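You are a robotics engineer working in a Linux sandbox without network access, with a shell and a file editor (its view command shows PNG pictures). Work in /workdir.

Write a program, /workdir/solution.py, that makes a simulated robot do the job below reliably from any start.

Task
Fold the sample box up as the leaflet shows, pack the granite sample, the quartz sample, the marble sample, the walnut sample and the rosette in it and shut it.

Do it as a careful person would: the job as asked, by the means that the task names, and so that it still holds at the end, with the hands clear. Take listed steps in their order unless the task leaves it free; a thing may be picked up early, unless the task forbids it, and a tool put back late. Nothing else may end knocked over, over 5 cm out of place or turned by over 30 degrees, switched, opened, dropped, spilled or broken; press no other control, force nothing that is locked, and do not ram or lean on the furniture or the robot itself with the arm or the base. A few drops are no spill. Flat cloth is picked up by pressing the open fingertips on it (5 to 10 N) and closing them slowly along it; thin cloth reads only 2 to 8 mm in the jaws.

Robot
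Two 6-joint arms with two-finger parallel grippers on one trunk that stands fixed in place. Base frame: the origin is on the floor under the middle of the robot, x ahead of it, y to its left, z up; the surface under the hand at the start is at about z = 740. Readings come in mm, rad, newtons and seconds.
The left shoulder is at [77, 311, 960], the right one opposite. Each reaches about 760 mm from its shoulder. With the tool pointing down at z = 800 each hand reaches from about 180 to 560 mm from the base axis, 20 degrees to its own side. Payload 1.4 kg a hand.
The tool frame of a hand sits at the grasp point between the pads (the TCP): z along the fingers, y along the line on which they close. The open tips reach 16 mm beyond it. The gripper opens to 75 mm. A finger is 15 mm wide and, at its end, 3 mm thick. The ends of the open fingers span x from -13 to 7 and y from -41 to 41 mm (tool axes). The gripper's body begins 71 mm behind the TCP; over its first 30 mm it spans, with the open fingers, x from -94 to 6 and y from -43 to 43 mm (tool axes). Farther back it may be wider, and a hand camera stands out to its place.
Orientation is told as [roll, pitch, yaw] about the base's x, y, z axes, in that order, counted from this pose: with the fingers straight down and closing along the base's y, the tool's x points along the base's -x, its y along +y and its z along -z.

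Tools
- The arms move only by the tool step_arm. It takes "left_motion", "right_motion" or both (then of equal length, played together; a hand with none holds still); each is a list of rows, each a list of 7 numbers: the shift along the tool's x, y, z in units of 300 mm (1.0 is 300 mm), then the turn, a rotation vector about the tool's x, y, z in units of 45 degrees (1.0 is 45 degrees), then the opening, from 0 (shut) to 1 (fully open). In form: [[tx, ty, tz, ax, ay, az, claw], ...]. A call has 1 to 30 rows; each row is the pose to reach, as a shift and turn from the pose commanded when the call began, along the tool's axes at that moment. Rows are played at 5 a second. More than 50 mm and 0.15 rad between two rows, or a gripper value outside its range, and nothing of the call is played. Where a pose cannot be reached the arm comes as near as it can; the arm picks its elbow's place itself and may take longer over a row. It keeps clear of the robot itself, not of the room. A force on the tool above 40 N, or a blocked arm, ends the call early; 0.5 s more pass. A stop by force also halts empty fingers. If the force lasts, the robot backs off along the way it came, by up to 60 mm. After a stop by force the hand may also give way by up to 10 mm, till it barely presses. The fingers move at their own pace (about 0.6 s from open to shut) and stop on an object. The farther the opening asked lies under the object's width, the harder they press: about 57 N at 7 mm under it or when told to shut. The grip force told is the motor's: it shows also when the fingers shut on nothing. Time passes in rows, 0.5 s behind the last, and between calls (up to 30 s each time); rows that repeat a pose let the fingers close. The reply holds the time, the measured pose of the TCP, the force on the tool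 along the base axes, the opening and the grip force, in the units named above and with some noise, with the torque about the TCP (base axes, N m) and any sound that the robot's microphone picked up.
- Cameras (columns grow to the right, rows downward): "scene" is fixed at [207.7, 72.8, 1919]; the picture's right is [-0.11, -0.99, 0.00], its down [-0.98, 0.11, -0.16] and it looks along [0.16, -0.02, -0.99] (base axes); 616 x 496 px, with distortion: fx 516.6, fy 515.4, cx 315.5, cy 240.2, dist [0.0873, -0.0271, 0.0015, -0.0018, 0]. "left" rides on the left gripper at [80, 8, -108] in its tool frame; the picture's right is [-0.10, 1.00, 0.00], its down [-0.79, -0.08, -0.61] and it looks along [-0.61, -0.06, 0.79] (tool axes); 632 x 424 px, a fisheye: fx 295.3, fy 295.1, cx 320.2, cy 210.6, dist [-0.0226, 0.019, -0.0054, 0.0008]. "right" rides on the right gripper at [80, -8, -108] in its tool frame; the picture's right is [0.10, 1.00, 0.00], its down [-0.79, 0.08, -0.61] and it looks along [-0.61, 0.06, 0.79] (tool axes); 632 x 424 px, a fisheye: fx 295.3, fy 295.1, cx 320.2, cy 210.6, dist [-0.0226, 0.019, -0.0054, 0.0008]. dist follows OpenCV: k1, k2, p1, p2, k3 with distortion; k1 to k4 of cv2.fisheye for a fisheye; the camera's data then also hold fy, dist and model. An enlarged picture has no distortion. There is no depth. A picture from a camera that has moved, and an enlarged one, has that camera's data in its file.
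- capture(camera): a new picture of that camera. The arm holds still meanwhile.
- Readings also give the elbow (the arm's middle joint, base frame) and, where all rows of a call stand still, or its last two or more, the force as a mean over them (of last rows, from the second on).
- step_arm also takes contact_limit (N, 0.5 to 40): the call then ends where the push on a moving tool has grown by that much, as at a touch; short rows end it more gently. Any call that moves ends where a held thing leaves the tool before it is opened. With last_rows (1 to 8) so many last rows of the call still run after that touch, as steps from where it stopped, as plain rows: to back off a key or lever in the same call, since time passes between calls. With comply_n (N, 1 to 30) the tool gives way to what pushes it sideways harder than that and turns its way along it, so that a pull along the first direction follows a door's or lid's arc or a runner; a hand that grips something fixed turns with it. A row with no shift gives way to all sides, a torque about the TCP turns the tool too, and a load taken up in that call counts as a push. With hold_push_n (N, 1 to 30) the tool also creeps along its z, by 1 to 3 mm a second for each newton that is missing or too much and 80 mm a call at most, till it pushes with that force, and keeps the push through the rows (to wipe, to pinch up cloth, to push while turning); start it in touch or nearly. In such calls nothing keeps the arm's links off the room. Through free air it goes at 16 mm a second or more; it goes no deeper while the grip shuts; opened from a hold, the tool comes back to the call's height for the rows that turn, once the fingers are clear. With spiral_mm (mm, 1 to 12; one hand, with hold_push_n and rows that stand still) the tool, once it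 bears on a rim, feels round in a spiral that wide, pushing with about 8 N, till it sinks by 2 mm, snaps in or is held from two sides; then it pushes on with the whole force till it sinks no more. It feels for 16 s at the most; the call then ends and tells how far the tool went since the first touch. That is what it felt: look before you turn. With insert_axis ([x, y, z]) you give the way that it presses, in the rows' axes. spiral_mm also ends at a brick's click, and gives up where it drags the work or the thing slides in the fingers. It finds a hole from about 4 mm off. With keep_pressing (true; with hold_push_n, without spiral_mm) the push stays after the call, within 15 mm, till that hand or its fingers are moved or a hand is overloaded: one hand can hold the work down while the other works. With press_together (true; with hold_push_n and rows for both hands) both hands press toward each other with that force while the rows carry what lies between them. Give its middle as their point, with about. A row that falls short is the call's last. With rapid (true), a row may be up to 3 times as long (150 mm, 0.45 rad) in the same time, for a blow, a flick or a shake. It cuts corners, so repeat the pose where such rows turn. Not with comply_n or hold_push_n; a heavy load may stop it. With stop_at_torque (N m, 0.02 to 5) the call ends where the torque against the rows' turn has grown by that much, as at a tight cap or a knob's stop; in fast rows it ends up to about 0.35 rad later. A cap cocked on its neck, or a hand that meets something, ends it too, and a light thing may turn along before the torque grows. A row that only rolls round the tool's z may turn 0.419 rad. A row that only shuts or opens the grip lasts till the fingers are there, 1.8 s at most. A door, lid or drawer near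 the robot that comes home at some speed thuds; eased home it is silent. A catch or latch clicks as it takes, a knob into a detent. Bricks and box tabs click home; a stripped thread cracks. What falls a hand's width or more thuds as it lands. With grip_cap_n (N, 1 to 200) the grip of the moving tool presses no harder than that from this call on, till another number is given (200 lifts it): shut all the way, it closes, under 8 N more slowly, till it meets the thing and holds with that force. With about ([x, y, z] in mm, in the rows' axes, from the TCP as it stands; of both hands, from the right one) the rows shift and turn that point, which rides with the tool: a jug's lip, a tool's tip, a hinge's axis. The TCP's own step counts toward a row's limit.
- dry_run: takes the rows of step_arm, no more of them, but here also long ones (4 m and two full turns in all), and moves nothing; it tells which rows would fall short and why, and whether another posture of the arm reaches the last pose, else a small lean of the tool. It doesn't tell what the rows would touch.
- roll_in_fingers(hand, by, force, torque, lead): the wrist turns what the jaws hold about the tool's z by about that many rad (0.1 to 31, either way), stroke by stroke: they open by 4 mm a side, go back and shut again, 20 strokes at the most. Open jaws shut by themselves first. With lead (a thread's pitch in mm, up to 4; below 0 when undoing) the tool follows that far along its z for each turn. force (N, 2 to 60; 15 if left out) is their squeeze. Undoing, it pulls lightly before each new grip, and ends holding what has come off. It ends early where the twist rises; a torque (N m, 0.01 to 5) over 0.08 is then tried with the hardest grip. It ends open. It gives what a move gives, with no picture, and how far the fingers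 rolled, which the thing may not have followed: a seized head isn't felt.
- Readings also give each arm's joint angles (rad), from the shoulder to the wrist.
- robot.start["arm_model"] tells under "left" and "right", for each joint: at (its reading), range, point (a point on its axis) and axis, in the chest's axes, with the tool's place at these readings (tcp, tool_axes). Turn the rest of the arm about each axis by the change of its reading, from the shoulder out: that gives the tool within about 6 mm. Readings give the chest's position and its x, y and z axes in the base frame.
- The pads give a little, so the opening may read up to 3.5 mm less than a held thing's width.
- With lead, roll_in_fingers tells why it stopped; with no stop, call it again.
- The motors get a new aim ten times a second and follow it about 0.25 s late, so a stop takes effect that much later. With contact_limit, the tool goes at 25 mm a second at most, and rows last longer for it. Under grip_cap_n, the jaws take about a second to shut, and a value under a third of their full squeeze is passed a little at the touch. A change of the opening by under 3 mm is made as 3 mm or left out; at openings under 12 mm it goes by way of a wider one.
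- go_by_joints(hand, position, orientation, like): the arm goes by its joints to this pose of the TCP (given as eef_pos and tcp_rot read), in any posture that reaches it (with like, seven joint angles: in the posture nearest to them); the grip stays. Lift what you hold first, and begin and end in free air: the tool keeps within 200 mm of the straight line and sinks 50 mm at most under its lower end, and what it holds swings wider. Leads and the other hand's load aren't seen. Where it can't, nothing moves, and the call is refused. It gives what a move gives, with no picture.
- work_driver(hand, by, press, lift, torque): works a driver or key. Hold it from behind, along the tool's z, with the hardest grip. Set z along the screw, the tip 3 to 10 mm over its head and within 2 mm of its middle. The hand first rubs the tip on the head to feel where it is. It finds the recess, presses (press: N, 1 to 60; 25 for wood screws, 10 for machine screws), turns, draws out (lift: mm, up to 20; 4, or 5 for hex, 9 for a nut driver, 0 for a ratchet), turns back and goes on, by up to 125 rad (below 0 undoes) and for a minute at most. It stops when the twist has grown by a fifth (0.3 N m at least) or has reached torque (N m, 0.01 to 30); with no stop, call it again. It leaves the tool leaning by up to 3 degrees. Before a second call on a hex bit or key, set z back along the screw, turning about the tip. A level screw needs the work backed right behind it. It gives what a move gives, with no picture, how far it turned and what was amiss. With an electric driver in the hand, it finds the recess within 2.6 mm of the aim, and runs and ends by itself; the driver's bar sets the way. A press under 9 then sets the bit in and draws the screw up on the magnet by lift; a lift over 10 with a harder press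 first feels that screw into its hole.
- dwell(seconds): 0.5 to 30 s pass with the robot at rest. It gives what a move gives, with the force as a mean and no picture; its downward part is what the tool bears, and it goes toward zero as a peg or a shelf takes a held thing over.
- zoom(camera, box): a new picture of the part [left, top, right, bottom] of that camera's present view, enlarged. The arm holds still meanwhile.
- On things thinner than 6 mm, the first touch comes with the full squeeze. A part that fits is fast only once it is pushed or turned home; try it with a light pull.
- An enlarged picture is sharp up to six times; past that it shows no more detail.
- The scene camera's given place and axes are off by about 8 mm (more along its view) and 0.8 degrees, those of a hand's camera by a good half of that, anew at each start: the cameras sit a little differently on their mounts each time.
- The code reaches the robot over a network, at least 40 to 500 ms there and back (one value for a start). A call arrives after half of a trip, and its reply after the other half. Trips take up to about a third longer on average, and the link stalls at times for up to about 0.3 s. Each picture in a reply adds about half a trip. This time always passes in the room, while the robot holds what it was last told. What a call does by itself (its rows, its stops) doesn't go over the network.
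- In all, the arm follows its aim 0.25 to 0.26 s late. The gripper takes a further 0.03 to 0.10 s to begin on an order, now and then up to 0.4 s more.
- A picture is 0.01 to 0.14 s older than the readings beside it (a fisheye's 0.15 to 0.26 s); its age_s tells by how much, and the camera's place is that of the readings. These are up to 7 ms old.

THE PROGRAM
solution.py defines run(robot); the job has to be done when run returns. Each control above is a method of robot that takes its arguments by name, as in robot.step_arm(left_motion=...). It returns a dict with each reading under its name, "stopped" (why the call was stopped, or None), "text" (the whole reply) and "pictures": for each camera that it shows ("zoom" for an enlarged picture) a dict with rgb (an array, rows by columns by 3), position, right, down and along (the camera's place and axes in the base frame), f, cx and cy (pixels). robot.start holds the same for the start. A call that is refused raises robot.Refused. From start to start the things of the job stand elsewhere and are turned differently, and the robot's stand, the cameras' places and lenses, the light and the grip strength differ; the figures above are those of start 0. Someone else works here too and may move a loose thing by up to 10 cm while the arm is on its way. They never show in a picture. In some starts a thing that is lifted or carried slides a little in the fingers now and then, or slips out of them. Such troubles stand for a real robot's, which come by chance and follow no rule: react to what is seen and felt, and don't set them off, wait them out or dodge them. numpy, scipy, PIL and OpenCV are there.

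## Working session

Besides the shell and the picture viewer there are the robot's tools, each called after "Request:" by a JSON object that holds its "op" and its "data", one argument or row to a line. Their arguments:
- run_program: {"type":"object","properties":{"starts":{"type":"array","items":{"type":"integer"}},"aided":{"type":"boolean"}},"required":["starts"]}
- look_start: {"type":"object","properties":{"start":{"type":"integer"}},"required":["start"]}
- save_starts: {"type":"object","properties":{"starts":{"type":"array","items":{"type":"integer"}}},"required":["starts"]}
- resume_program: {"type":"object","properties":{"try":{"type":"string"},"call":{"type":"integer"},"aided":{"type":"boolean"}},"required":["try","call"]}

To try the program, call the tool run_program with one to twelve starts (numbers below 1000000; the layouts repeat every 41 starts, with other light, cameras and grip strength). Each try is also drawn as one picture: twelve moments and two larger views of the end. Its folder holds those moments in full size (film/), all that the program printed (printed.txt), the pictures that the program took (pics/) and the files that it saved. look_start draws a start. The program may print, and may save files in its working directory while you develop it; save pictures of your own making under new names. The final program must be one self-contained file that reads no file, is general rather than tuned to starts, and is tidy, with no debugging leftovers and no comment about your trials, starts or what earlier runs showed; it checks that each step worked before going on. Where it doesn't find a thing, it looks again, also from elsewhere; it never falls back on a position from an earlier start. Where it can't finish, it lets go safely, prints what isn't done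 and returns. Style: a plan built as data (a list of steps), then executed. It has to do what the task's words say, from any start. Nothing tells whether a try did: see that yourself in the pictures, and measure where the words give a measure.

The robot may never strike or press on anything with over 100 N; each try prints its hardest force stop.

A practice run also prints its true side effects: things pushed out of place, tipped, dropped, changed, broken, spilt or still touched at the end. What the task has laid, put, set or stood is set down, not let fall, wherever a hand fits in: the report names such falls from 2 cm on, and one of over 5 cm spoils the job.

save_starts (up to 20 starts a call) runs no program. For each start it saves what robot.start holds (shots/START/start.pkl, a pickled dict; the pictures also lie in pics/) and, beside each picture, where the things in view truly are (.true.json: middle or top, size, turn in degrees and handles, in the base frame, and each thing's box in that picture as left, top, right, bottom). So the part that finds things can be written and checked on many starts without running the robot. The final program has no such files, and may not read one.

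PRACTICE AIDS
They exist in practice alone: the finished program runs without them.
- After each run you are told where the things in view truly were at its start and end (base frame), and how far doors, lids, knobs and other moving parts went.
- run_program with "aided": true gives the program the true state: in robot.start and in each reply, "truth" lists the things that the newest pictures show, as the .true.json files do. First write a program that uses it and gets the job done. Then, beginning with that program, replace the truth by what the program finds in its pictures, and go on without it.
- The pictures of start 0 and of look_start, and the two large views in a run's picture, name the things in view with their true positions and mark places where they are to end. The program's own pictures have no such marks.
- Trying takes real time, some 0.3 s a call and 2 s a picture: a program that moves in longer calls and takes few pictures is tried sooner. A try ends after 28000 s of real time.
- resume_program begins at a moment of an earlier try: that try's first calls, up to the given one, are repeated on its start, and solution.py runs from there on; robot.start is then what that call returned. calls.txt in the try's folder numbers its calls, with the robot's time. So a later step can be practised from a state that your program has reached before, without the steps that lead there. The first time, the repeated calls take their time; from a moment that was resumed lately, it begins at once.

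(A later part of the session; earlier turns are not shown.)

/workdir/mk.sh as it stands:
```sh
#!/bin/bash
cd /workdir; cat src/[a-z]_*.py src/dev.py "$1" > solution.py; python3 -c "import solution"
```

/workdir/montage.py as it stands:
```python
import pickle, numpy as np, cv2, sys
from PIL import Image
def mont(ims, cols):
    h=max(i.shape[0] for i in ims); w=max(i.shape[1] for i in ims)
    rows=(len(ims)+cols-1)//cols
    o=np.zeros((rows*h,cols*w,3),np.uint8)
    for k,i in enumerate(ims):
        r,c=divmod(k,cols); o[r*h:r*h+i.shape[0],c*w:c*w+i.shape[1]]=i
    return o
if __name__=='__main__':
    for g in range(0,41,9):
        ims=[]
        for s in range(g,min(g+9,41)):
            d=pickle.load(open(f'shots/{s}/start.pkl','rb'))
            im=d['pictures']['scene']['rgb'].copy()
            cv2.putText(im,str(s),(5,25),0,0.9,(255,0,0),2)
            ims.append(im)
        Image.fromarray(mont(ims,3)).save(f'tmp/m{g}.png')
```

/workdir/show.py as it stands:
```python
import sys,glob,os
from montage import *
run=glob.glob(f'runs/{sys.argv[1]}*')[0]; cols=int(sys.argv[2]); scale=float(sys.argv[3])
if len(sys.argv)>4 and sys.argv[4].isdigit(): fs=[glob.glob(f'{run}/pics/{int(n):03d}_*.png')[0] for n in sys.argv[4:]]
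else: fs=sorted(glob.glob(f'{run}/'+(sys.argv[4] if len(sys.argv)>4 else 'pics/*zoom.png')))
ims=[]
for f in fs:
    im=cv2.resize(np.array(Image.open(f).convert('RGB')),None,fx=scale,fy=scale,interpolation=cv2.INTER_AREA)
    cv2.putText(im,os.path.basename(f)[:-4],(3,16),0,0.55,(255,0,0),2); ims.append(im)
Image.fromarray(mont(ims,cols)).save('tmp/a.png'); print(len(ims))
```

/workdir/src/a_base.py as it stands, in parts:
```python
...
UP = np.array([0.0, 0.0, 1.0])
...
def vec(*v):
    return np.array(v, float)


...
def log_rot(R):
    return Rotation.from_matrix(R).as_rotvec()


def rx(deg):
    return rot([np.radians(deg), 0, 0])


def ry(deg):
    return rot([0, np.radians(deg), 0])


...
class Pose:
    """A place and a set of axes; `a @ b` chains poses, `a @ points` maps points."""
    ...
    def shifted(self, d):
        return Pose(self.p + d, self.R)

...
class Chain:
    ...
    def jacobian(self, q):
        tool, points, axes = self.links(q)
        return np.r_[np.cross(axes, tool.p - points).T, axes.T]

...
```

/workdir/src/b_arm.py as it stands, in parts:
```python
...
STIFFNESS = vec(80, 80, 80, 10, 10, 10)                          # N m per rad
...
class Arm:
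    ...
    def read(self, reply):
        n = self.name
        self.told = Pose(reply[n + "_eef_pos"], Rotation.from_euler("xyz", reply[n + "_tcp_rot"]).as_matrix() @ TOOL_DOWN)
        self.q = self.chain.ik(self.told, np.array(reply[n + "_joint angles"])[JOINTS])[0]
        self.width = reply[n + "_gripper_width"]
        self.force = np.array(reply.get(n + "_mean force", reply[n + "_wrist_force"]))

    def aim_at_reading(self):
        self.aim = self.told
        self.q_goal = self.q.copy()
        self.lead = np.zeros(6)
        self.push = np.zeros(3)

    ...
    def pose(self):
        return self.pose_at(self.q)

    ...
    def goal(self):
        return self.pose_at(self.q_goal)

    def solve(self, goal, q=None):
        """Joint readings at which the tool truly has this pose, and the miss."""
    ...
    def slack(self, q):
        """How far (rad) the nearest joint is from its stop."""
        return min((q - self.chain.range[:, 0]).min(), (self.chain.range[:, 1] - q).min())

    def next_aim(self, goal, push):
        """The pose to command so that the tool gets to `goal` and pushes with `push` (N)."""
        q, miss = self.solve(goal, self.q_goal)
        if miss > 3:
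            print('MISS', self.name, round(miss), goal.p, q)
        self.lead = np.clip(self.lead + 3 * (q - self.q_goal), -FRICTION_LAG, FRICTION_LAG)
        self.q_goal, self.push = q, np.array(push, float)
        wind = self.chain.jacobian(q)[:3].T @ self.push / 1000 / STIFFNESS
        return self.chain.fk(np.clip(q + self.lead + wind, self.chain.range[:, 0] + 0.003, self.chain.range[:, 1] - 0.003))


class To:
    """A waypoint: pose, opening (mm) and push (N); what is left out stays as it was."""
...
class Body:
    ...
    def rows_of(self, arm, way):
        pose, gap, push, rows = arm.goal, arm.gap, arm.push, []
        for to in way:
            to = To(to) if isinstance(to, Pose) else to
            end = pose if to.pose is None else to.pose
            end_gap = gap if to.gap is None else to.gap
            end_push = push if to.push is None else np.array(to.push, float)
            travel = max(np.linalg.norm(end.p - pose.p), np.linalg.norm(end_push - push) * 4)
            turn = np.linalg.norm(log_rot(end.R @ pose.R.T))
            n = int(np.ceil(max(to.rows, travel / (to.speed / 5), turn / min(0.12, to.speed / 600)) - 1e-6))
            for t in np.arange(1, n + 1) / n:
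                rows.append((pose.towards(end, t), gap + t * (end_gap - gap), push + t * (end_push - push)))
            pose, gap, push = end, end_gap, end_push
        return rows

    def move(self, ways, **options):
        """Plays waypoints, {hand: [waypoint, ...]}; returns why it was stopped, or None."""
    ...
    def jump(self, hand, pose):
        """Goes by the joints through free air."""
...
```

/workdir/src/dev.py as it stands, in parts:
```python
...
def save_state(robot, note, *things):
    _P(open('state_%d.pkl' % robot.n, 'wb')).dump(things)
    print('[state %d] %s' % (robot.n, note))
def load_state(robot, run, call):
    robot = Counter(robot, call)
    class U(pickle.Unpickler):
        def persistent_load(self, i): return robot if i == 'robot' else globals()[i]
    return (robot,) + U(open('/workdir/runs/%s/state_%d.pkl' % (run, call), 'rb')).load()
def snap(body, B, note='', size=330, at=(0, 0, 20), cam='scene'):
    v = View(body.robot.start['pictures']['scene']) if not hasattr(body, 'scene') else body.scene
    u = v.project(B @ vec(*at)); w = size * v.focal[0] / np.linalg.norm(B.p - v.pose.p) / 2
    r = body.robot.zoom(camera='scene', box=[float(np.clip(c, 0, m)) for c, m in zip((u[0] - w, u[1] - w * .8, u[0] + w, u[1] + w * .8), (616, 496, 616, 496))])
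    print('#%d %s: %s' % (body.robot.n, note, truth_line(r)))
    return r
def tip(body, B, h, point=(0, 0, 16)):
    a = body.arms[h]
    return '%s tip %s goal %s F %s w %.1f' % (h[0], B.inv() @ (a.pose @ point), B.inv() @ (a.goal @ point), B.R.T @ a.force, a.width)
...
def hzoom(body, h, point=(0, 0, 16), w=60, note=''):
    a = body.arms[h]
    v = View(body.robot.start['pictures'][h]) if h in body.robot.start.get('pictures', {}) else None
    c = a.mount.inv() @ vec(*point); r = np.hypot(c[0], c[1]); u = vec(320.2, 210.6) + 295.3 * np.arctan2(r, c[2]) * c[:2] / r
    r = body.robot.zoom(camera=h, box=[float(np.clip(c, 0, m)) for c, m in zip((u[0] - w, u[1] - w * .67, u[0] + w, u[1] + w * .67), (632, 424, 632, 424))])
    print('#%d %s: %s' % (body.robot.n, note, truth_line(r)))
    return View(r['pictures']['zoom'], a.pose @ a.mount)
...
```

```bash
cd /workdir
python3 - <<'EOF'
s=open('src/b_arm.py').read()
s=s.replace("self.push = np.zeros(3)","self.push = np.zeros(6)")
s=s.replace("self.q_goal, self.push = q, np.array(push, float)\n        wind = self.chain.jacobian(q)[:3].T @ self.push / 1000 / STIFFNESS",
"self.q_goal, self.push = q, push\n        wind = self.chain.jacobian(q).T @ push / 1000 / STIFFNESS")
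s=s.replace("pose, gap, push, rows = arm.goal, arm.gap, arm.push, []","pose, gap, push, rows = arm.goal, arm.gap, np.resize(np.r_[arm.push, 0, 0, 0], 6), []")
s=s.replace("end_push = push if to.push is None else np.array(to.push, float)","end_push = push if to.push is None else np.r_[to.push, 0, 0, 0][:6]")
s=s.replace("np.linalg.norm(end_push - push) * 4)","np.linalg.norm((end_push - push)[:3]) * 2.5)")
open('src/b_arm.py','w').write(s)
EOF
cat >> src/dev.py <<'EOF'
def wrench(pose, *loads):
    f = sum(np.asarray(F, float) for F, _ in loads)
    return np.r_[f, sum(np.cross(p - pose.p, F) for F, p in loads)]
def hinge_frame(B, at, out):
    out = vec(*out, 0)
    return B @ Pose((*at, 0), np.c_[out, np.cross(UP, out), UP])
def fork(H, O, phi, g, psi, side):
    """Tool pose: lowest outer corner of the inner finger at O (u, z); closing axis raised by phi; camera on `side` of the hinge axis; psi leans the top toward the camera side."""
    R = ry(-phi) @ rx(-psi * side) @ np.c_[vec(0, side, 0), vec(side, 0, 0), -UP]
    corner = vec(6 * np.sign(psi), -side * (g / 2 + 3), 16)
    return H @ Pose(vec(O[0], 0, O[1]) - R @ corner, R)
def flip_geo(L, O, s, theta):
    t = np.radians(theta)
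    E = vec(L * np.cos(t) + 1.5 * np.sin(t), 1.5 + L * np.sin(t) - 1.5 * np.cos(t))
    d = E - O; r = np.linalg.norm(d)
    return E, np.degrees(np.arctan2(d[1], d[0]) - np.arcsin(s / r)), np.sqrt(r * r - s * s) - 3
EOF
cat > exp/e6.py <<'EOF'
def run(robot):
    robot, body, B = load_state(robot, '009_start39', 46)
    h, side, psi, L = 'right', -1, 0, 51.3
    arm = body.arms[h]
    H = hinge_frame(B, (96.5, 20), (1, 0))
    for side in (1, -1):
        for phi in (0, 20, 40):
            q, m = arm.solve(fork(H, (-20, 3), phi, 70, psi, side)); print(side, phi, round(m), np.degrees(q), round(arm.slack(q), 2))
    side = max((1, -1), key=lambda s: min(arm.slack(arm.solve(fork(H, (-20, 3), p, 70, psi, s))[0]) for p in (0, 40)))
    O = vec(-19, 3)
    P = lambda phi, g, dz=0: fork(H, O + (0, dz), phi, g, psi, side)
    pt = lambda p: H @ vec(p[0], 0, p[1])
    E, phi0, g0 = flip_geo(L, O, 0, 0)
    body.jump(h, P(phi0, 75, 70))
    both = lambda T, n: wrench(T, (-UP * n / 2, pt(O)), (-UP * n / 2, pt(E)))
    body.move({h: [To(P(phi0, 75, 8), gap=75), To(P(phi0, 75), push=both(P(phi0, 75), 6), speed=60), To(rows=2)]})
    print(tip(body, B, h)); 
    body.move({h: [To(P(phi0, g0), gap=g0, rows=2), To(rows=2), To(push=wrench(P(phi0, g0), (-UP * 20, pt(O)), (-UP * 2, pt(E)))), To(gap=g0 - 5, rows=3)]}, grip_cap_n=12)
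    print(tip(body, B, h), body.reply[h + '_grip_force']); hzoom(body, h, w=150)
    save_state(robot, 'set', body, B)
    way = []
    for th in range(5, 56, 5):
        E, phi, g = flip_geo(L, O, 0, th); T = P(phi, g)
        n = min(th / 22, 1) * 5
        f = H.R @ vec(-np.sin(np.radians(th)), 0, np.cos(np.radians(th))) * n
        way.append(To(T, gap=g - 5, push=wrench(T, (-UP * 22 - f * (1, 1, 0), pt(O)), (f, pt(E)))))
    body.move({h: way + [To(rows=2)]})
    print(tip(body, B, h), body.reply[h + '_grip_force'], np.degrees(log_rot(arm.pose.R @ arm.goal.R.T))); hzoom(body, h, w=150); snap(body, B, 'up', 250, (100, 0, 20))
    save_state(robot, 'up', body, B)
EOF
./mk.sh exp/e6.py
```

```text
(no output)
```

Request:
{"op": "resume_program", "data": {
  "try": "009_start39",
  "call": 46,
  "aided": true
}}

```text
start 39: the program ran to its end; ended at 54 s after 7 calls; force stops 0; side effects: sample box is still touched; picture: runs/020_start39/film.png
truly, at the start (base frame, mm): sample box middle [420.0, -113.0, 741.0], turned -165.0 degrees; granite sample middle [377.0, 186.0, 750.0], turned 70.0 degrees; sample box inside top [420.0, -114.0, 743.0], turned -165.0 degrees; quartz sample middle [477.0, 130.0, 750.0], turned -102.0 degrees; marble sample middle [259.0, 308.0, 750.0], turned 135.0 degrees; walnut sample middle [607.0, 226.0, 749.0], turned -94.0 degrees; rosette middle [506.0, 245.0, 750.0], turned -142.0 degrees; sample box right front ear middle [275.0, -39.0, 741.0], turned to -0.0 degrees (shut 90.0, open 0.0); sample box inner wall middle [378.0, 47.0, 741.0], turned to -0.0 degrees (shut 90.0, open 0.0); sample box right side middle [301.0, -143.0, 741.0], turned to 0.0 degrees (shut 90.0, open 0.0); sample box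 front wall middle [393.0, -9.0, 741.0], turned to -0.0 degrees (shut 90.0, open 0.0); sample box wall top middle [386.0, 19.0, 741.0], turned to -0.0 degrees (shut 90.0, open 0.0); sample box left front ear middle [511.0, 22.0, 741.0], turned to -0.0 degrees (shut 90.0, open 0.0); sample box right back ear middle [328.0, -246.0, 741.0], turned to 0.0 degrees (shut 90.0, open 0.0); sample box back wall middle [447.0, -216.0, 741.0], turned to -0.0 degrees (shut 90.0, open 0.0); sample box left side middle [538.0, -82.0, 741.0], turned to 0.0 degrees (shut 90.0, open 0.0)
truly, at the end (base frame, mm): sample box middle [418.0, -113.0, 741.0], turned -165.0 degrees; granite sample middle [377.0, 186.0, 750.0], turned 70.0 degrees; sample box inside top [418.0, -115.0, 743.0], turned -165.0 degrees; quartz sample middle [477.0, 130.0, 750.0], turned -102.0 degrees; marble sample middle [259.0, 308.0, 750.0], turned 135.0 degrees; walnut sample middle [607.0, 226.0, 749.0], turned -94.0 degrees; sample box right side middle [300.0, -144.0, 742.0], turned to 0.0 degrees (shut 90.0, open 0.0); sample box right back ear middle [327.0, -247.0, 742.0], turned to 0.0 degrees (shut 90.0, open 0.0); sample box back wall middle [445.0, -217.0, 742.0], turned to 0.0 degrees (shut 90.0, open 0.0); sample box right front ear middle [273.0, -40.0, 742.0], turned to 0.0 degrees (shut 90.0, open 0.0); sample box front wall middle [391.0, -9.0, 742.0], turned to 0.0 degrees (shut 90.0, open 0.0); sample box wall top middle [384.0, 19.0, 742.0], turned to -0.0 degrees (shut 90.0, open 0.0); sample box right lid wing middle [364.0, -347.0, 742.0], turned to 0.0 degrees (shut 90.0, open 0.0); sample box lid middle [471.0, -315.0, 742.0], turned to -0.0 degrees (shut 90.0, open 0.0); sample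 box inner wall middle [376.0, 46.0, 742.0], turned to -0.0 degrees (shut 90.0, open 0.0); sample box left side middle [536.0, -82.0, 742.0], turned to 0.0 degrees (shut 90.0, open 0.0)
truly, parts that move: sample box right front ear turns from 90 (shut) to 0 (open) degrees: -0 at the start, -0 to -0 on the way, 0 at the end; sample box inner wall turns from 90 (shut) to 0 (open) degrees: -0 at the start, -0 to -0 on the way, -0 at the end; sample box right side turns from 90 (shut) to 0 (open) degrees: 0 at the start, 0 to 0 on the way, 0 at the end; sample box front wall turns from 90 (shut) to 0 (open) degrees: -0 at the start, -0 to -0 on the way, 0 at the end; sample box wall top turns from 90 (shut) to 0 (open) degrees: -0 at the start, -0 to -0 on the way, -0 at the end; sample box left front ear turns from 90 (shut) to 0 (open) degrees: -0 at the start, -0 to -0 on the way, -0 at the end; sample box right back ear turns from 90 (shut) to 0 (open) degrees: 0 at the start, 0 to 0 on the way, 0 at the end; sample box back wall turns from 90 (shut) to 0 (open) degrees: -0 at the start, -0 to -0 on the way, 0 at the end
1 0 0 [ 37.7  27.8 126.   26.2  91.3 -66.9] 0.86
1 20 0 [ 33.8  41.3 101.8  56.1  85.1 -71.8] 0.56
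1 40 0 [ 31.1  60.6  72.5  86.1  81.2 -77. ] 0.03
-1 0 0 [ 20.8  24.6 131.6  23.8  91.3  96.3] 0.38
-1 20 0 [ 19.8  38.7 106.9  54.5  89.7  95. ] 0.4
-1 40 0 [19.1 57.7 78.5 83.9 88.8 93.7] 0.07
r tip [124.5  23.9   0.7] goal [117.9  20.    1.3] F [1.8 0.4 9.2] w 74.8
r tip [124.   23.9  -0.8] goal [114.2  20.    1.4] F [ 0.4  0.9 20.4] w 62.6 0.1
#50 : box [419, -113, 741] y-165 t0
[state 50] set
r tip [107.7  24.5  17.6] goal [103.5  20.   23.8] F [ 2.9  0.2 16.6] w 54.7 0.0 [-1.   1.1 -0.1]
#52 : box [418, -113, 741] y-165 t0
#53 up: box [418, -113, 741] y-165 t0
[state 53] up
```

```bash
cd /workdir && python3 show.py 020 3 0.7
```

```text
3
```

View /workdir/tmp/a.png

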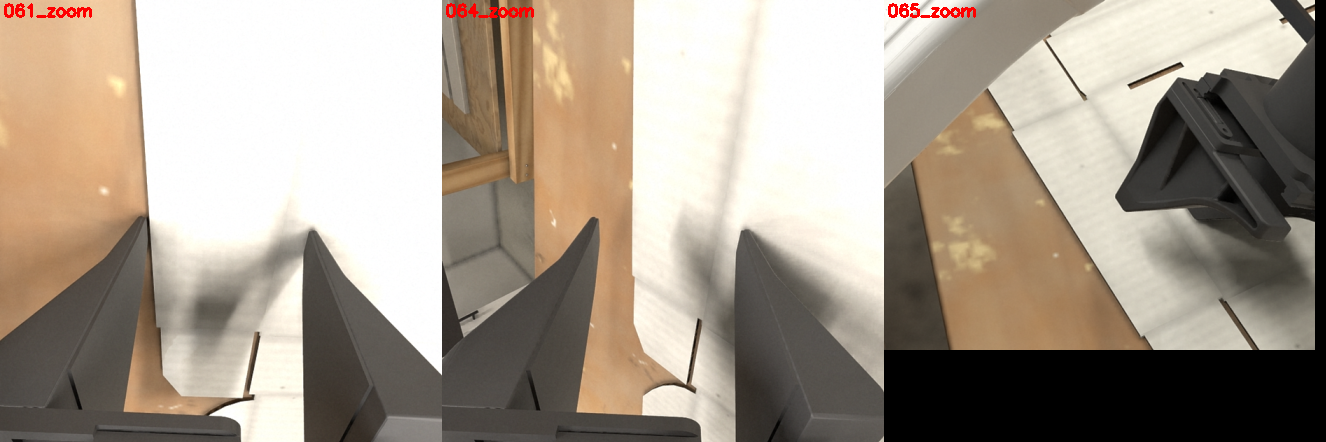

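```bash
cd /workdir && cat > exp/e6.py <<'EOF'
def run(robot):
    robot, body, B = load_state(robot, '009_start39', 46)
    h, side, psi, L = 'right', -1, 0, 51.3
    arm = body.arms[h]
    H = hinge_frame(B, (96.5, 20), (1, 0))
    O = vec(-22, 3)
    P = lambda phi, g, dz=0: fork(H, O + (0, dz), phi, g, psi, side)
    pt = lambda p: H @ vec(p[0], 0, p[1])
    E, phi0, g0 = flip_geo(L, O, 0, 0)
    body.jump(h, P(phi0, 75, 70))
    both = lambda T, n, m: wrench(T, (-UP * n, pt(O)), (-UP * m, pt(E)))
    body.move({h: [To(P(phi0, 75, 8), gap=75), To(P(phi0, 75, -1), speed=50), To(rows=2), To(push=both(P(phi0, 75), 18, 4)), To(rows=2)]})
    print(tip(body, B, h)); 
    body.move({h: [To(P(phi0, g0), gap=g0, rows=2), To(gap=g0 - 15, rows=3), To(rows=3)]}, grip_cap_n=12)
    print(tip(body, B, h), body.reply[h + '_grip_force']); hzoom(body, h, w=150)
    O = vec(L - arm.width - 3, 3)
    save_state(robot, 'set', body, B)
    way = []
    for th in range(5, 56, 5):
        E, phi, g = flip_geo(L, O, 0, th); T = P(phi, g)
        n = min(th / 22, 1) * 5
        f = H.R @ vec(-np.sin(np.radians(th)), 0, np.cos(np.radians(th))) * n
        way.append(To(T, gap=g - 7, push=wrench(T, (-UP * 22 - f * (1, 1, 0), pt(O)), (f, pt(E)))))
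    body.move({h: way + [To(rows=2)]})
    print(tip(body, B, h), body.reply[h + '_grip_force'], np.degrees(log_rot(arm.pose.R @ arm.goal.R.T))); hzoom(body, h, w=150); snap(body, B, 'up', 250, (100, 0, 20))
    save_state(robot, 'up', body, B)
EOF
./mk.sh exp/e6.py
```

```text
(no output)
```

Request:
{"op": "resume_program", "data": {
  "try": "009_start39",
  "call": 46,
  "aided": true
}}

```text
start 39: the program ran to its end; ended at 69 s after 7 calls; force stops 0; side effects: sample box is still touched; picture: runs/021_start39/film.png
truly, at the start (base frame, mm): sample box middle [420.0, -113.0, 741.0], turned -165.0 degrees; granite sample middle [377.0, 186.0, 750.0], turned 70.0 degrees; sample box inside top [420.0, -114.0, 743.0], turned -165.0 degrees; quartz sample middle [477.0, 130.0, 750.0], turned -102.0 degrees; marble sample middle [259.0, 308.0, 750.0], turned 135.0 degrees; walnut sample middle [607.0, 226.0, 749.0], turned -94.0 degrees; rosette middle [506.0, 245.0, 750.0], turned -142.0 degrees; sample box right front ear middle [275.0, -39.0, 741.0], turned to -0.0 degrees (shut 90.0, open 0.0); sample box inner wall middle [378.0, 47.0, 741.0], turned to -0.0 degrees (shut 90.0, open 0.0); sample box right side middle [301.0, -143.0, 741.0], turned to 0.0 degrees (shut 90.0, open 0.0); sample box front wall middle [393.0, -9.0, 741.0], turned to -0.0 degrees (shut 90.0, open 0.0); sample box wall top middle [386.0, 19.0, 741.0], turned to -0.0 degrees (shut 90.0, open 0.0); sample box left front ear middle [511.0, 22.0, 741.0], turned to -0.0 degrees (shut 90.0, open 0.0); sample box right back ear middle [328.0, -246.0, 741.0], turned to 0.0 degrees (shut 90.0, open 0.0); sample box back wall middle [447.0, -216.0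, 741.0], turned to -0.0 degrees (shut 90.0, open 0.0); sample box left side middle [538.0, -82.0, 741.0], turned to 0.0 degrees (shut 90.0, open 0.0)
truly, at the end (base frame, mm): sample box middle [418.0, -113.0, 741.0], turned -165.0 degrees; granite sample middle [377.0, 186.0, 750.0], turned 70.0 degrees; sample box inside top [419.0, -115.0, 743.0], turned -165.0 degrees; quartz sample middle [477.0, 130.0, 750.0], turned -102.0 degrees; marble sample middle [259.0, 308.0, 750.0], turned 135.0 degrees; walnut sample middle [607.0, 226.0, 749.0], turned -94.0 degrees; sample box right side middle [300.0, -144.0, 744.0], turned to 4.7 degrees (shut 90.0, open 0.0); sample box right back ear middle [327.0, -247.0, 744.0], turned to 0.0 degrees (shut 90.0, open 0.0); sample box back wall middle [445.0, -217.0, 742.0], turned to 0.0 degrees (shut 90.0, open 0.0); sample box right front ear middle [273.0, -40.0, 744.0], turned to 0.0 degrees (shut 90.0, open 0.0); sample box front wall middle [391.0, -9.0, 742.0], turned to 0.0 degrees (shut 90.0, open 0.0); sample box wall top middle [384.0, 19.0, 742.0], turned to -0.0 degrees (shut 90.0, open 0.0); sample box right lid wing middle [364.0, -347.0, 742.0], turned to 0.0 degrees (shut 90.0, open 0.0); sample box inner wall middle [377.0, 46.0, 742.0], turned to -0.0 degrees (shut 90.0, open 0.0); sample box lid middle [471.0, -315.0, 742.0], turned to -0.0 degrees (shut 90.0, open 0.0); sample box left side middle [536.0, -82.0, 742.0], turned to 0.0 degrees (shut 90.0, open 0.0)
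truly, parts that move: sample box right front ear turns from 90 (shut) to 0 (open) degrees: -0 at the start, -0 to -0 on the way, 0 at the end; sample box inner wall turns from 90 (shut) to 0 (open) degrees: -0 at the start, -0 to -0 on the way, -0 at the end; sample box right side turns from 90 (shut) to 0 (open) degrees: 0 at the start, 0 to 4.7 on the way, 4.7 at the end; sample box front wall turns from 90 (shut) to 0 (open) degrees: -0 at the start, -0 to -0 on the way, 0 at the end; sample box wall top turns from 90 (shut) to 0 (open) degrees: -0 at the start, -0 to -0 on the way, -0 at the end; sample box left front ear turns from 90 (shut) to 0 (open) degrees: -0 at the start, -0 to -0 on the way, -0 at the end; sample box right back ear turns from 90 (shut) to 0 (open) degrees: 0 at the start, 0 to 0 on the way, 0 at the end; sample box back wall turns from 90 (shut) to 0 (open) degrees: -0 at the start, -0 to -0 on the way, 0 at the end
r tip [122.1  21.1  -2.3] goal [115.   20.    0.3] F [-2.6  0.9 21.1] w 75.0
r tip [119.2  21.6  -1.9] goal [112.7  20.    1.4] F [ 1.1  0.4 20.7] w 69.2 12.4
#50 : box [419, -113, 741] y-165 t0
[state 50] set
r tip [101.8  22.5  16.3] goal [102.6  20.   23.7] F [ 2.6 -0.5 17.1] w 53.4 0.0 [-0.5 -0.  -0.6]
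#52 : box [418, -113, 741] y-165 t0 RS=5
#53 up: box [418, -113, 741] y-165 t0 RS=5
[state 53] up
```

```bash
cd /workdir && ls runs/021_start39/film; cat runs/021_start39/calls.txt | tail -9; python3 show.py 021 3 0.7
```

```text
00_43s.png
01_43s.png
02_49s.png
03_49s.png
04_49s.png
05_49s.png
06_65s.png
07_65s.png
08_65s.png
09_65s.png
10_69s.png
11_69s.png
45 42.8 s capture
46 44.5 s go_by_joints
47 46.1 s go_by_joints
48 48.7 s step_arm
49 65.3 s step_arm
50 65.5 s zoom
51 68.8 s step_arm
52 68.9 s zoom
53 69.0 s zoom
3
```

View /workdir/tmp/a.png

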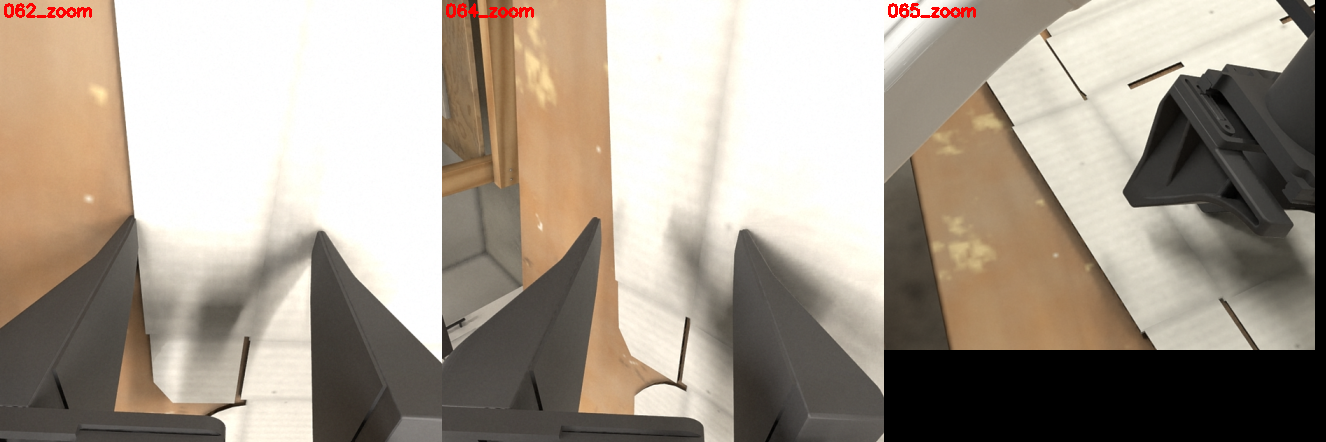

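```bash
cd /workdir && cat > exp/e6.py <<'EOF'
def run(robot):
    robot, body, B = load_state(robot, '021_start39', 50)
    h, side, psi, L = 'right', -1, 0, 51.3
    arm = body.arms[h]
    H = hinge_frame(B, (96.5, 20), (1, 0))
    P = lambda phi, g, dz=0: fork(H, O + (0, dz), phi, g, psi, side)
    pt = lambda p: H @ vec(p[0], 0, p[1])
    O = vec(L - arm.width - 3, 3)
    for th in range(5, 46, 5):
        E, phi, g = flip_geo(L, O, 0, th); T = P(phi, g)
        n = min(th / 22, 1) * 5
        f = H.R @ vec(-np.sin(np.radians(th)), 0, np.cos(np.radians(th))) * n
        body.move({h: [To(T, gap=g - 7, push=wrench(T, (-UP * 22 - f * (1, 1, 0), pt(O)), (f, pt(E))))]})
        print(th, '%.1f %.1f' % (phi, g), tip(body, B, h), body.reply[h + '_grip_force'], np.degrees(log_rot(arm.pose.R @ arm.goal.R.T)), body.reply[h + '_wrist_torque']); hzoom(body, h, (0, -side * -g / 2, 16), w=40)
EOF
./mk.sh exp/e6.py
```

```text
(no output)
```

Request:
{"op": "resume_program", "data": {
  "try": "021_start39",
  "call": 50,
  "aided": true
}}

```text
start 39: the program ran to its end; ended at 75 s after 18 calls; force stops 0; side effects: sample box is still touched; picture: runs/022_start39/film.png
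truly, at the start (base frame, mm): sample box middle [420.0, -113.0, 741.0], turned -165.0 degrees; granite sample middle [377.0, 186.0, 750.0], turned 70.0 degrees; sample box inside top [420.0, -114.0, 743.0], turned -165.0 degrees; quartz sample middle [477.0, 130.0, 750.0], turned -102.0 degrees; marble sample middle [259.0, 308.0, 750.0], turned 135.0 degrees; walnut sample middle [607.0, 226.0, 749.0], turned -94.0 degrees; rosette middle [506.0, 245.0, 750.0], turned -142.0 degrees; sample box right front ear middle [275.0, -39.0, 741.0], turned to -0.0 degrees (shut 90.0, open 0.0); sample box inner wall middle [378.0, 47.0, 741.0], turned to -0.0 degrees (shut 90.0, open 0.0); sample box right side middle [301.0, -143.0, 741.0], turned to 0.0 degrees (shut 90.0, open 0.0); sample box front wall middle [393.0, -9.0, 741.0], turned to -0.0 degrees (shut 90.0, open 0.0); sample box wall top middle [386.0, 19.0, 741.0], turned to -0.0 degrees (shut 90.0, open 0.0); sample box left front ear middle [511.0, 22.0, 741.0], turned to -0.0 degrees (shut 90.0, open 0.0); sample box right back ear middle [328.0, -246.0, 741.0], turned to 0.0 degrees (shut 90.0, open 0.0); sample box back wall middle [447.0, -216.0, 741.0], turned to -0.0 degrees (shut 90.0, open 0.0); sample box left side middle [538.0, -82.0, 741.0], turned to 0.0 degrees (shut 90.0, open 0.0)
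truly, at the end (base frame, mm): sample box middle [419.0, -113.0, 741.0], turned -165.0 degrees; granite sample middle [377.0, 186.0, 750.0], turned 70.0 degrees; sample box inside top [420.0, -114.0, 743.0], turned -165.0 degrees; quartz sample middle [477.0, 130.0, 750.0], turned -102.0 degrees; marble sample middle [259.0, 308.0, 750.0], turned 135.0 degrees; walnut sample middle [607.0, 226.0, 749.0], turned -94.0 degrees; sample box right side middle [301.0, -143.0, 743.0], turned to 3.0 degrees (shut 90.0, open 0.0); sample box right back ear middle [328.0, -247.0, 743.0], turned to 0.0 degrees (shut 90.0, open 0.0); sample box right front ear middle [274.0, -39.0, 743.0], turned to 0.0 degrees (shut 90.0, open 0.0); sample box back wall middle [446.0, -217.0, 741.0], turned to 0.0 degrees (shut 90.0, open 0.0); sample box front wall middle [392.0, -9.0, 742.0], turned to 0.0 degrees (shut 90.0, open 0.0); sample box wall top middle [385.0, 19.0, 742.0], turned to -0.0 degrees (shut 90.0, open 0.0); sample box right lid wing middle [365.0, -346.0, 742.0], turned to 0.0 degrees (shut 90.0, open 0.0); sample box inner wall middle [378.0, 47.0, 742.0], turned to -0.0 degrees (shut 90.0, open 0.0); sample box lid middle [472.0, -315.0, 742.0], turned to -0.0 degrees (shut 90.0, open 0.0); sample box left side middle [537.0, -82.0, 742.0], turned to 0.0 degrees (shut 90.0, open 0.0)
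truly, parts that move: sample box right front ear turns from 90 (shut) to 0 (open) degrees: -0 at the start, -0 to -0 on the way, 0 at the end; sample box inner wall turns from 90 (shut) to 0 (open) degrees: -0 at the start, -0 to -0 on the way, -0 at the end; sample box right side turns from 90 (shut) to 0 (open) degrees: 0 at the start, 0 to 15.1 on the way, 3 at the end; sample box front wall turns from 90 (shut) to 0 (open) degrees: -0 at the start, -0 to -0 on the way, 0 at the end; sample box wall top turns from 90 (shut) to 0 (open) degrees: -0 at the start, -0 to -0 on the way, -0 at the end; sample box left front ear turns from 90 (shut) to 0 (open) degrees: -0 at the start, -0 to -0 on the way, -0 at the end; sample box right back ear turns from 90 (shut) to 0 (open) degrees: 0 at the start, 0 to 0 on the way, 0 at the end; sample box back wall turns from 90 (shut) to 0 (open) degrees: -0 at the start, -0 to -0 on the way, 0 at the end
5 1.2 69.2 r tip [117.7  20.7   0.9] goal [113.2  20.    3.8] F [ 2.4  1.  20. ] w 69.1 12.4 [-0.5  0.6  0. ] [0.33, -0.88, -0.11]
#52 : box [419, -113, 741] y-165 t0 RS=5
10 4.7 68.9 r tip [116.8  22.2   3.3] goal [112.9  20.    6.1] F [ 1.9  0.1 18. ] w 68.9 11.6 [-0.2  0.6 -0.2] [0.36, -0.8, -0.03]
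#54 : box [419, -113, 741] y-165 t0 RS=10
15 8.3 68.6 r tip [116.3  21.7   5.9] goal [112.5  20.    8.4] F [ 2.9  0.8 18.4] w 68.5 8.8 [-0.7  0.8 -0.1] [0.45, -0.9, 0.0]
#56 : box [419, -113, 741] y-165 t0 RS=15
20 11.9 68.1 r tip [115.   21.3   7.6] goal [111.9  20.   10.6] F [-3.4  0.6 13.3] w 61.8 0.0 [-0.3  1.  -0.1] [0.27, -0.44, 0.1]
#58 : box [420, -113, 741] y-165 t0 RS=3
25 15.5 67.6 r tip [113.8  22.8   9.5] goal [111.1  20.   12.8] F [ 0.5 -0.3 14. ] w 61.7 0.0 [-0.3  0.6 -0.3] [0.11, -0.47, -0.01]
#60 : box [420, -113, 741] y-165 t0 RS=3
30 19.1 66.9 r tip [112.7  22.1  11. ] goal [110.1  20.   14.9] F [ 1.9  0.3 17.1] w 61.4 0.1 [-0.5  0.5 -0.2] [0.17, -0.51, -0.01]
#62 : box [420, -113, 741] y-165 t0 RS=3
35 22.7 66.1 r tip [110.2  22.6  11.9] goal [108.9  20.   16.9] F [ 3.  -0.2 15.6] w 58.1 0.1 [-0.7  0.  -0.2] [0.19, -0.48, -0.1]
#64 : box [419, -113, 741] y-165 t0 RS=3
40 26.4 65.3 r tip [108.3  22.6  13.4] goal [107.5  20.   18.8] F [ 1.7  0.3 17.3] w 58.0 0.0 [-0.6  0.2 -0.5] [0.07, -0.42, -0.03]
#66 : box [419, -113, 741] y-165 t0 RS=3
45 30.1 64.3 r tip [106.9  22.2  15.1] goal [106.   20.   20.6] F [ 3.5 -0.5 18.1] w 57.8 0.1 [-0.8  0.2 -0.6] [0.06, -0.42, -0.09]
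#68 : box [419, -113, 741] y-165 t0 RS=3
```

```bash
cd /workdir && python3 - <<'EOF'
import glob,subprocess
fs=sorted(glob.glob('runs/022_start39/pics/*zoom.png'))[:4]
subprocess.run(['python3','show.py','022','4','0.55']+[f.split('/')[-1][:3] for f in fs])
EOF
```

```text
4
```

View /workdir/tmp/a.png

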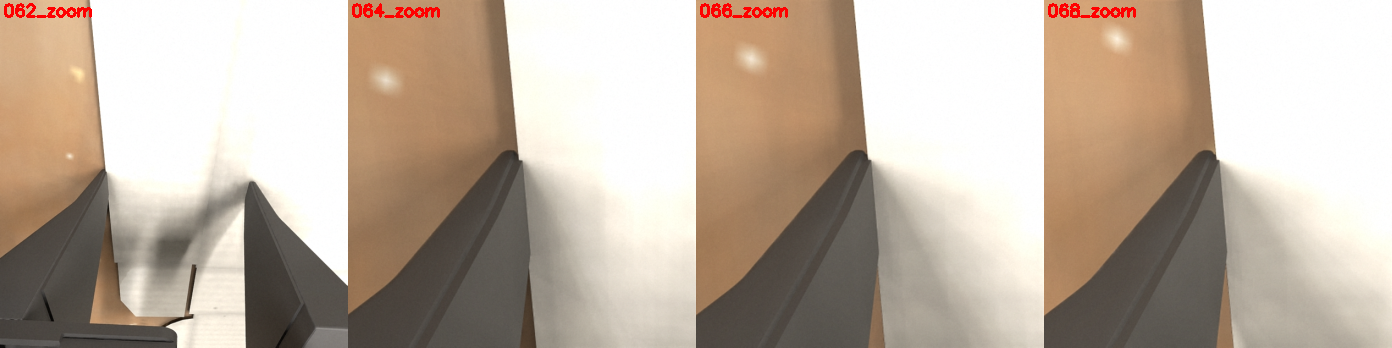

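```bash
cd /workdir && cat > exp/e6.py <<'EOF'
def run(robot):
    robot, body, B = load_state(robot, '021_start39', 50)
    h, side, psi, L = 'right', -1, 0, 51.3
    arm = body.arms[h]
    H = hinge_frame(B, (96.5, 20), (1, 0))
    P = lambda phi, g, dz=0: fork(H, O + (0, dz), phi, g, psi, side)
    pt = lambda p: H @ vec(p[0], 0, p[1])
    O = vec(L - arm.width - 3, 3)
    E, phi, g = flip_geo(L, O, 0, 0)
    body.move({h: [To(push=wrench(P(phi, g), (-UP * 28, pt(O)), (-UP * 2, pt(E))))]})
    for cap in (16, 20, 24):
        body.move({h: [To(gap=0)]}, grip_cap_n=cap)
        print(cap, tip(body, B, h), body.reply[h + '_grip_force'], body.reply['time_s'])
        if arm.width < 66: break
    O = vec(L - arm.width - 3, 3)
    for th in range(10, 56, 10):
        E, phi, g = flip_geo(L, O, 0, th); T = P(phi, g)
        n = min(th / 22, 1) * 6
        f = H.R @ vec(-np.sin(np.radians(th)), 0, np.cos(np.radians(th))) * n
        body.move({h: [To(T, push=wrench(T, (-UP * 34 - f * (1, 1, 0), pt(O)), (f, pt(E))), speed=60)]})
        print(th, '%.1f %.1f' % (phi, g), tip(body, B, h), body.reply[h + '_grip_force'], np.degrees(log_rot(arm.pose.R @ arm.goal.R.T)), body.reply[h + '_wrist_torque']); hzoom(body, h, (0, -side * -g / 2, 16), w=40)
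        if arm.width < 30: break
    save_state(robot, 'up', body, B)
EOF
./mk.sh exp/e6.py
```

```text
(no output)
```

Request:
{"op": "resume_program", "data": {
  "try": "021_start39",
  "call": 50,
  "aided": true
}}

```text
start 39: the program ran to its end; ended at 79 s after 8 calls; force stops 0; side effects: sample box is still touched; picture: runs/023_start39/film.png
truly, at the start (base frame, mm): sample box middle [420.0, -113.0, 741.0], turned -165.0 degrees; granite sample middle [377.0, 186.0, 750.0], turned 70.0 degrees; sample box inside top [420.0, -114.0, 743.0], turned -165.0 degrees; quartz sample middle [477.0, 130.0, 750.0], turned -102.0 degrees; marble sample middle [259.0, 308.0, 750.0], turned 135.0 degrees; walnut sample middle [607.0, 226.0, 749.0], turned -94.0 degrees; rosette middle [506.0, 245.0, 750.0], turned -142.0 degrees; sample box right front ear middle [275.0, -39.0, 741.0], turned to -0.0 degrees (shut 90.0, open 0.0); sample box inner wall middle [378.0, 47.0, 741.0], turned to -0.0 degrees (shut 90.0, open 0.0); sample box right side middle [301.0, -143.0, 741.0], turned to 0.0 degrees (shut 90.0, open 0.0); sample box front wall middle [393.0, -9.0, 741.0], turned to -0.0 degrees (shut 90.0, open 0.0); sample box wall top middle [386.0, 19.0, 741.0], turned to -0.0 degrees (shut 90.0, open 0.0); sample box left front ear middle [511.0, 22.0, 741.0], turned to -0.0 degrees (shut 90.0, open 0.0); sample box right back ear middle [328.0, -246.0, 741.0], turned to 0.0 degrees (shut 90.0, open 0.0); sample box back wall middle [447.0, -216.0, 741.0], turned to -0.0 degrees (shut 90.0, open 0.0); sample box left side middle [538.0, -82.0, 741.0], turned to 0.0 degrees (shut 90.0, open 0.0)
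truly, at the end (base frame, mm): sample box middle [416.0, -114.0, 741.0], turned -165.0 degrees; granite sample middle [377.0, 186.0, 750.0], turned 70.0 degrees; sample box inside top [416.0, -116.0, 743.0], turned -165.0 degrees; quartz sample middle [477.0, 130.0, 750.0], turned -102.0 degrees; marble sample middle [259.0, 308.0, 750.0], turned 135.0 degrees; walnut sample middle [607.0, 226.0, 749.0], turned -94.0 degrees; rosette middle [506.0, 245.0, 750.0], turned -142.0 degrees; sample box right side middle [298.0, -145.0, 743.0], turned to 3.5 degrees (shut 90.0, open 0.0); sample box right back ear middle [325.0, -248.0, 743.0], turned to 0.0 degrees (shut 90.0, open 0.0); sample box back wall middle [443.0, -218.0, 742.0], turned to 0.0 degrees (shut 90.0, open 0.0); sample box right front ear middle [271.0, -41.0, 743.0], turned to 0.0 degrees (shut 90.0, open 0.0); sample box front wall middle [389.0, -10.0, 742.0], turned to 0.0 degrees (shut 90.0, open 0.0); sample box wall top middle [382.0, 18.0, 742.0], turned to -0.0 degrees (shut 90.0, open 0.0); sample box right lid wing middle [361.0, -348.0, 742.0], turned to 0.0 degrees (shut 90.0, open 0.0); sample box inner wall middle [375.0, 45.0, 742.0], turned to -0.0 degrees (shut 90.0, open 0.0); sample box lid middle [469.0, -317.0, 742.0], turned to -0.0 degrees (shut 90.0, open 0.0)
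truly, parts that move: sample box right front ear turns from 90 (shut) to 0 (open) degrees: -0 at the start, -0 to -0 on the way, 0 at the end; sample box inner wall turns from 90 (shut) to 0 (open) degrees: -0 at the start, -0 to -0 on the way, -0 at the end; sample box right side turns from 90 (shut) to 0 (open) degrees: 0 at the start, 0 to 9.7 on the way, 3.5 at the end; sample box front wall turns from 90 (shut) to 0 (open) degrees: -0 at the start, -0 to -0 on the way, 0 at the end; sample box wall top turns from 90 (shut) to 0 (open) degrees: -0 at the start, -0 to -0 on the way, -0 at the end; sample box left front ear turns from 90 (shut) to 0 (open) degrees: -0 at the start, -0 to -0 on the way, -0 at the end; sample box right back ear turns from 90 (shut) to 0 (open) degrees: 0 at the start, 0 to 0 on the way, 0 at the end; sample box back wall turns from 90 (shut) to 0 (open) degrees: -0 at the start, -0 to -0 on the way, 0 at the end
16 r tip [123.3  22.8  -5.2] goal [112.7  20.    1.4] F [ 0.4 -1.3 25.4] w 69.2 13.2 72.0
20 r tip [123.8  21.6  -5.1] goal [112.7  20.    1.4] F [ 0.5 -0.4 25.6] w 69.1 16.4 73.0
24 r tip [123.7  22.2  -5.1] goal [112.7  20.    1.4] F [-1.3 -0.2 24.5] w 69.0 21.0 73.8
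10 4.7 68.7 r tip [122.6  22.7  -0.6] goal [113.   20.    6.1] F [ 0.2  0.1 27. ] w 68.6 21.0 [-0.9  1.6 -0.2] [0.41, -1.1, -0.08]
#56 : box [419, -113, 741] y-165 t0 RS=10
20 11.9 67.9 r tip [104.6  22.    1.5] goal [112.   20.   10.6] F [-1.4  0.6 24.9] w 25.7 0.1 [-0.4 -1.1 -0.9] [0.29, -0.41, 0.1]
#58 : box [417, -114, 741] y-165 t0 RS=4
[state 58] up
```

```bash
cd /workdir && cat >> src/dev.py <<'EOF'
def flip(body, h, H, L, side, psi, rest, top, c=22.0, cap=14, down=22, f_max=6.0, speed=150, s_max=99):
    arm = body.arms[h]
    O = vec(-c, 3)
    P = lambda phi, g, dz=0: fork(H, O + (0, dz), phi, g, psi, side)
    pt = lambda p: H @ vec(p[0], 0, p[1])
    E, _, _ = flip_geo(L, O, 0, rest)
    s = min(E[1], s_max)
    E, phi0, g0 = flip_geo(L, O, s, rest)
    T = P(phi0, 75)
    body.move({h: [To(P(phi0, 75, 8 + s), gap=75), To(P(phi0, 75, -1), speed=50), To(rows=1), To(push=wrench(T, (-UP * (down - 8), pt(O)), (-UP * 6 * (s == E[1]), pt((E[0], 0)))))]})
    body.move({h: [To(P(phi0, g0), gap=g0 - 1)]}, grip_cap_n=cap)
    body.move({h: [To(gap=0)]})
    print('set', tip(body, H, h), body.reply[h + '_grip_force'], 'g0 %.1f' % g0)
    O = O + (g0 - arm.width, 0)
    way = []
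    for th in np.linspace(rest, top, int((top - rest) / 6) + 1)[1:]:
        E, phi, g = flip_geo(L, O, s, th); T = P(phi, g)
        f = H.R @ vec(-np.sin(np.radians(th)), 0, np.cos(np.radians(th))) * min((th - rest) / 22, 1) * f_max
        way.append(To(T, push=wrench(T, (-UP * down - f, pt(O)), (f, pt(E))), speed=speed))
    body.move({h: way})
    print('top', tip(body, H, h), body.reply[h + '_grip_force'], 'g %.1f' % g, body.reply[h + '_wrist_torque'])
    return P, phi, g
EOF
cat > exp/e6.py <<'EOF'
def run(robot):
    robot, body, B = load_state(robot, '023_start39', 58)
    h, side, psi, L = 'right', -1, 0, 51.3
    arm = body.arms[h]
    body.move({h: [To(push=(0, 0, 0)), To(arm.goal.shifted(UP * 20), gap=75)]})
    B = B.shifted(vec(-3.5, -1, 0))
    H = hinge_frame(B, (96.5, 20), (1, 0))
    flip(body, h, H, L, side, psi, 3.5, 55)
    hzoom(body, h, w=150); snap(body, B, 'up', 250, (100, 0, 20))
    save_state(robot, 'up', body, B)
EOF
./mk.sh exp/e6.py
```

```text
(no output)
```

Request:
{"op": "resume_program", "data": {
  "try": "023_start39",
  "call": 58,
  "aided": true
}}

```text
start 39: the program ran to its end; ended at 92 s after 7 calls; force stops 0; side effects: sample box is still touched; picture: runs/024_start39/film.png
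truly, at the start (base frame, mm): sample box middle [420.0, -113.0, 741.0], turned -165.0 degrees; granite sample middle [377.0, 186.0, 750.0], turned 70.0 degrees; sample box inside top [420.0, -114.0, 743.0], turned -165.0 degrees; quartz sample middle [477.0, 130.0, 750.0], turned -102.0 degrees; marble sample middle [259.0, 308.0, 750.0], turned 135.0 degrees; walnut sample middle [607.0, 226.0, 749.0], turned -94.0 degrees; rosette middle [506.0, 245.0, 750.0], turned -142.0 degrees; sample box right front ear middle [275.0, -39.0, 741.0], turned to -0.0 degrees (shut 90.0, open 0.0); sample box inner wall middle [378.0, 47.0, 741.0], turned to -0.0 degrees (shut 90.0, open 0.0); sample box right side middle [301.0, -143.0, 741.0], turned to 0.0 degrees (shut 90.0, open 0.0); sample box front wall middle [393.0, -9.0, 741.0], turned to -0.0 degrees (shut 90.0, open 0.0); sample box wall top middle [386.0, 19.0, 741.0], turned to -0.0 degrees (shut 90.0, open 0.0); sample box left front ear middle [511.0, 22.0, 741.0], turned to -0.0 degrees (shut 90.0, open 0.0); sample box right back ear middle [328.0, -246.0, 741.0], turned to 0.0 degrees (shut 90.0, open 0.0); sample box back wall middle [447.0, -216.0, 741.0], turned to -0.0 degrees (shut 90.0, open 0.0); sample box left side middle [538.0, -82.0, 741.0], turned to 0.0 degrees (shut 90.0, open 0.0)
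truly, at the end (base frame, mm): sample box middle [417.0, -114.0, 741.0], turned -166.0 degrees; granite sample middle [377.0, 186.0, 750.0], turned 70.0 degrees; sample box inside top [417.0, -116.0, 743.0], turned -166.0 degrees; quartz sample middle [477.0, 130.0, 750.0], turned -102.0 degrees; marble sample middle [259.0, 308.0, 750.0], turned 135.0 degrees; walnut sample middle [607.0, 226.0, 749.0], turned -94.0 degrees; sample box right side middle [300.0, -144.0, 751.0], turned to 21.1 degrees (shut 90.0, open 0.0); sample box right back ear middle [327.0, -248.0, 751.0], turned to 0.0 degrees (shut 90.0, open 0.0); sample box right front ear middle [273.0, -40.0, 751.0], turned to 0.0 degrees (shut 90.0, open 0.0); sample box back wall middle [444.0, -218.0, 742.0], turned to 0.0 degrees (shut 90.0, open 0.0); sample box front wall middle [390.0, -10.0, 742.0], turned to 0.0 degrees (shut 90.0, open 0.0); sample box wall top middle [383.0, 18.0, 742.0], turned to -0.0 degrees (shut 90.0, open 0.0); sample box right lid wing middle [362.0, -348.0, 742.0], turned to 0.0 degrees (shut 90.0, open 0.0); sample box inner wall middle [376.0, 45.0, 742.0], turned to -0.0 degrees (shut 90.0, open 0.0); sample box lid middle [469.0, -317.0, 742.0], turned to -0.1 degrees (shut 90.0, open 0.0); sample box left side middle [535.0, -84.0, 742.0], turned to 0.2 degrees (shut 90.0, open 0.0)
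truly, parts that move: sample box right front ear turns from 90 (shut) to 0 (open) degrees: -0 at the start, -0 to -0 on the way, 0 at the end; sample box inner wall turns from 90 (shut) to 0 (open) degrees: -0 at the start, -0 to -0 on the way, -0 at the end; sample box right side turns from 90 (shut) to 0 (open) degrees: 0 at the start, 0 to 48.6 on the way, 21.1 at the end; sample box front wall turns from 90 (shut) to 0 (open) degrees: -0 at the start, -0 to 0.1 on the way, 0 at the end; sample box wall top turns from 90 (shut) to 0 (open) degrees: -0 at the start, -0 to -0 on the way, -0 at the end; sample box left front ear turns from 90 (shut) to 0 (open) degrees: -0 at the start, -0 to -0 on the way, -0 at the end; sample box right back ear turns from 90 (shut) to 0 (open) degrees: 0 at the start, 0 to 0 on the way, 0 at the end; sample box back wall turns from 90 (shut) to 0 (open) degrees: -0 at the start, -0 to 0.1 on the way, 0 at the end
set r tip [21.7  2.1 -1.2] goal [16.1  0.   1.4] F [ 3.2  0.3 19.6] w 72.5 15.0 g0 70.2
top r tip [11.4  1.5 17.3] goal [ 5.3 -0.  22.3] F [ 4.4  0.8 19.7] w 60.1 1.5 g 64.7 [0.23, -0.51, -0.14]
#64 : box [415, -114, 741] y-165 t0 RS=49
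#65 up: box [417, -114, 741] y-166 t0 RS=21
[state 65] up
```

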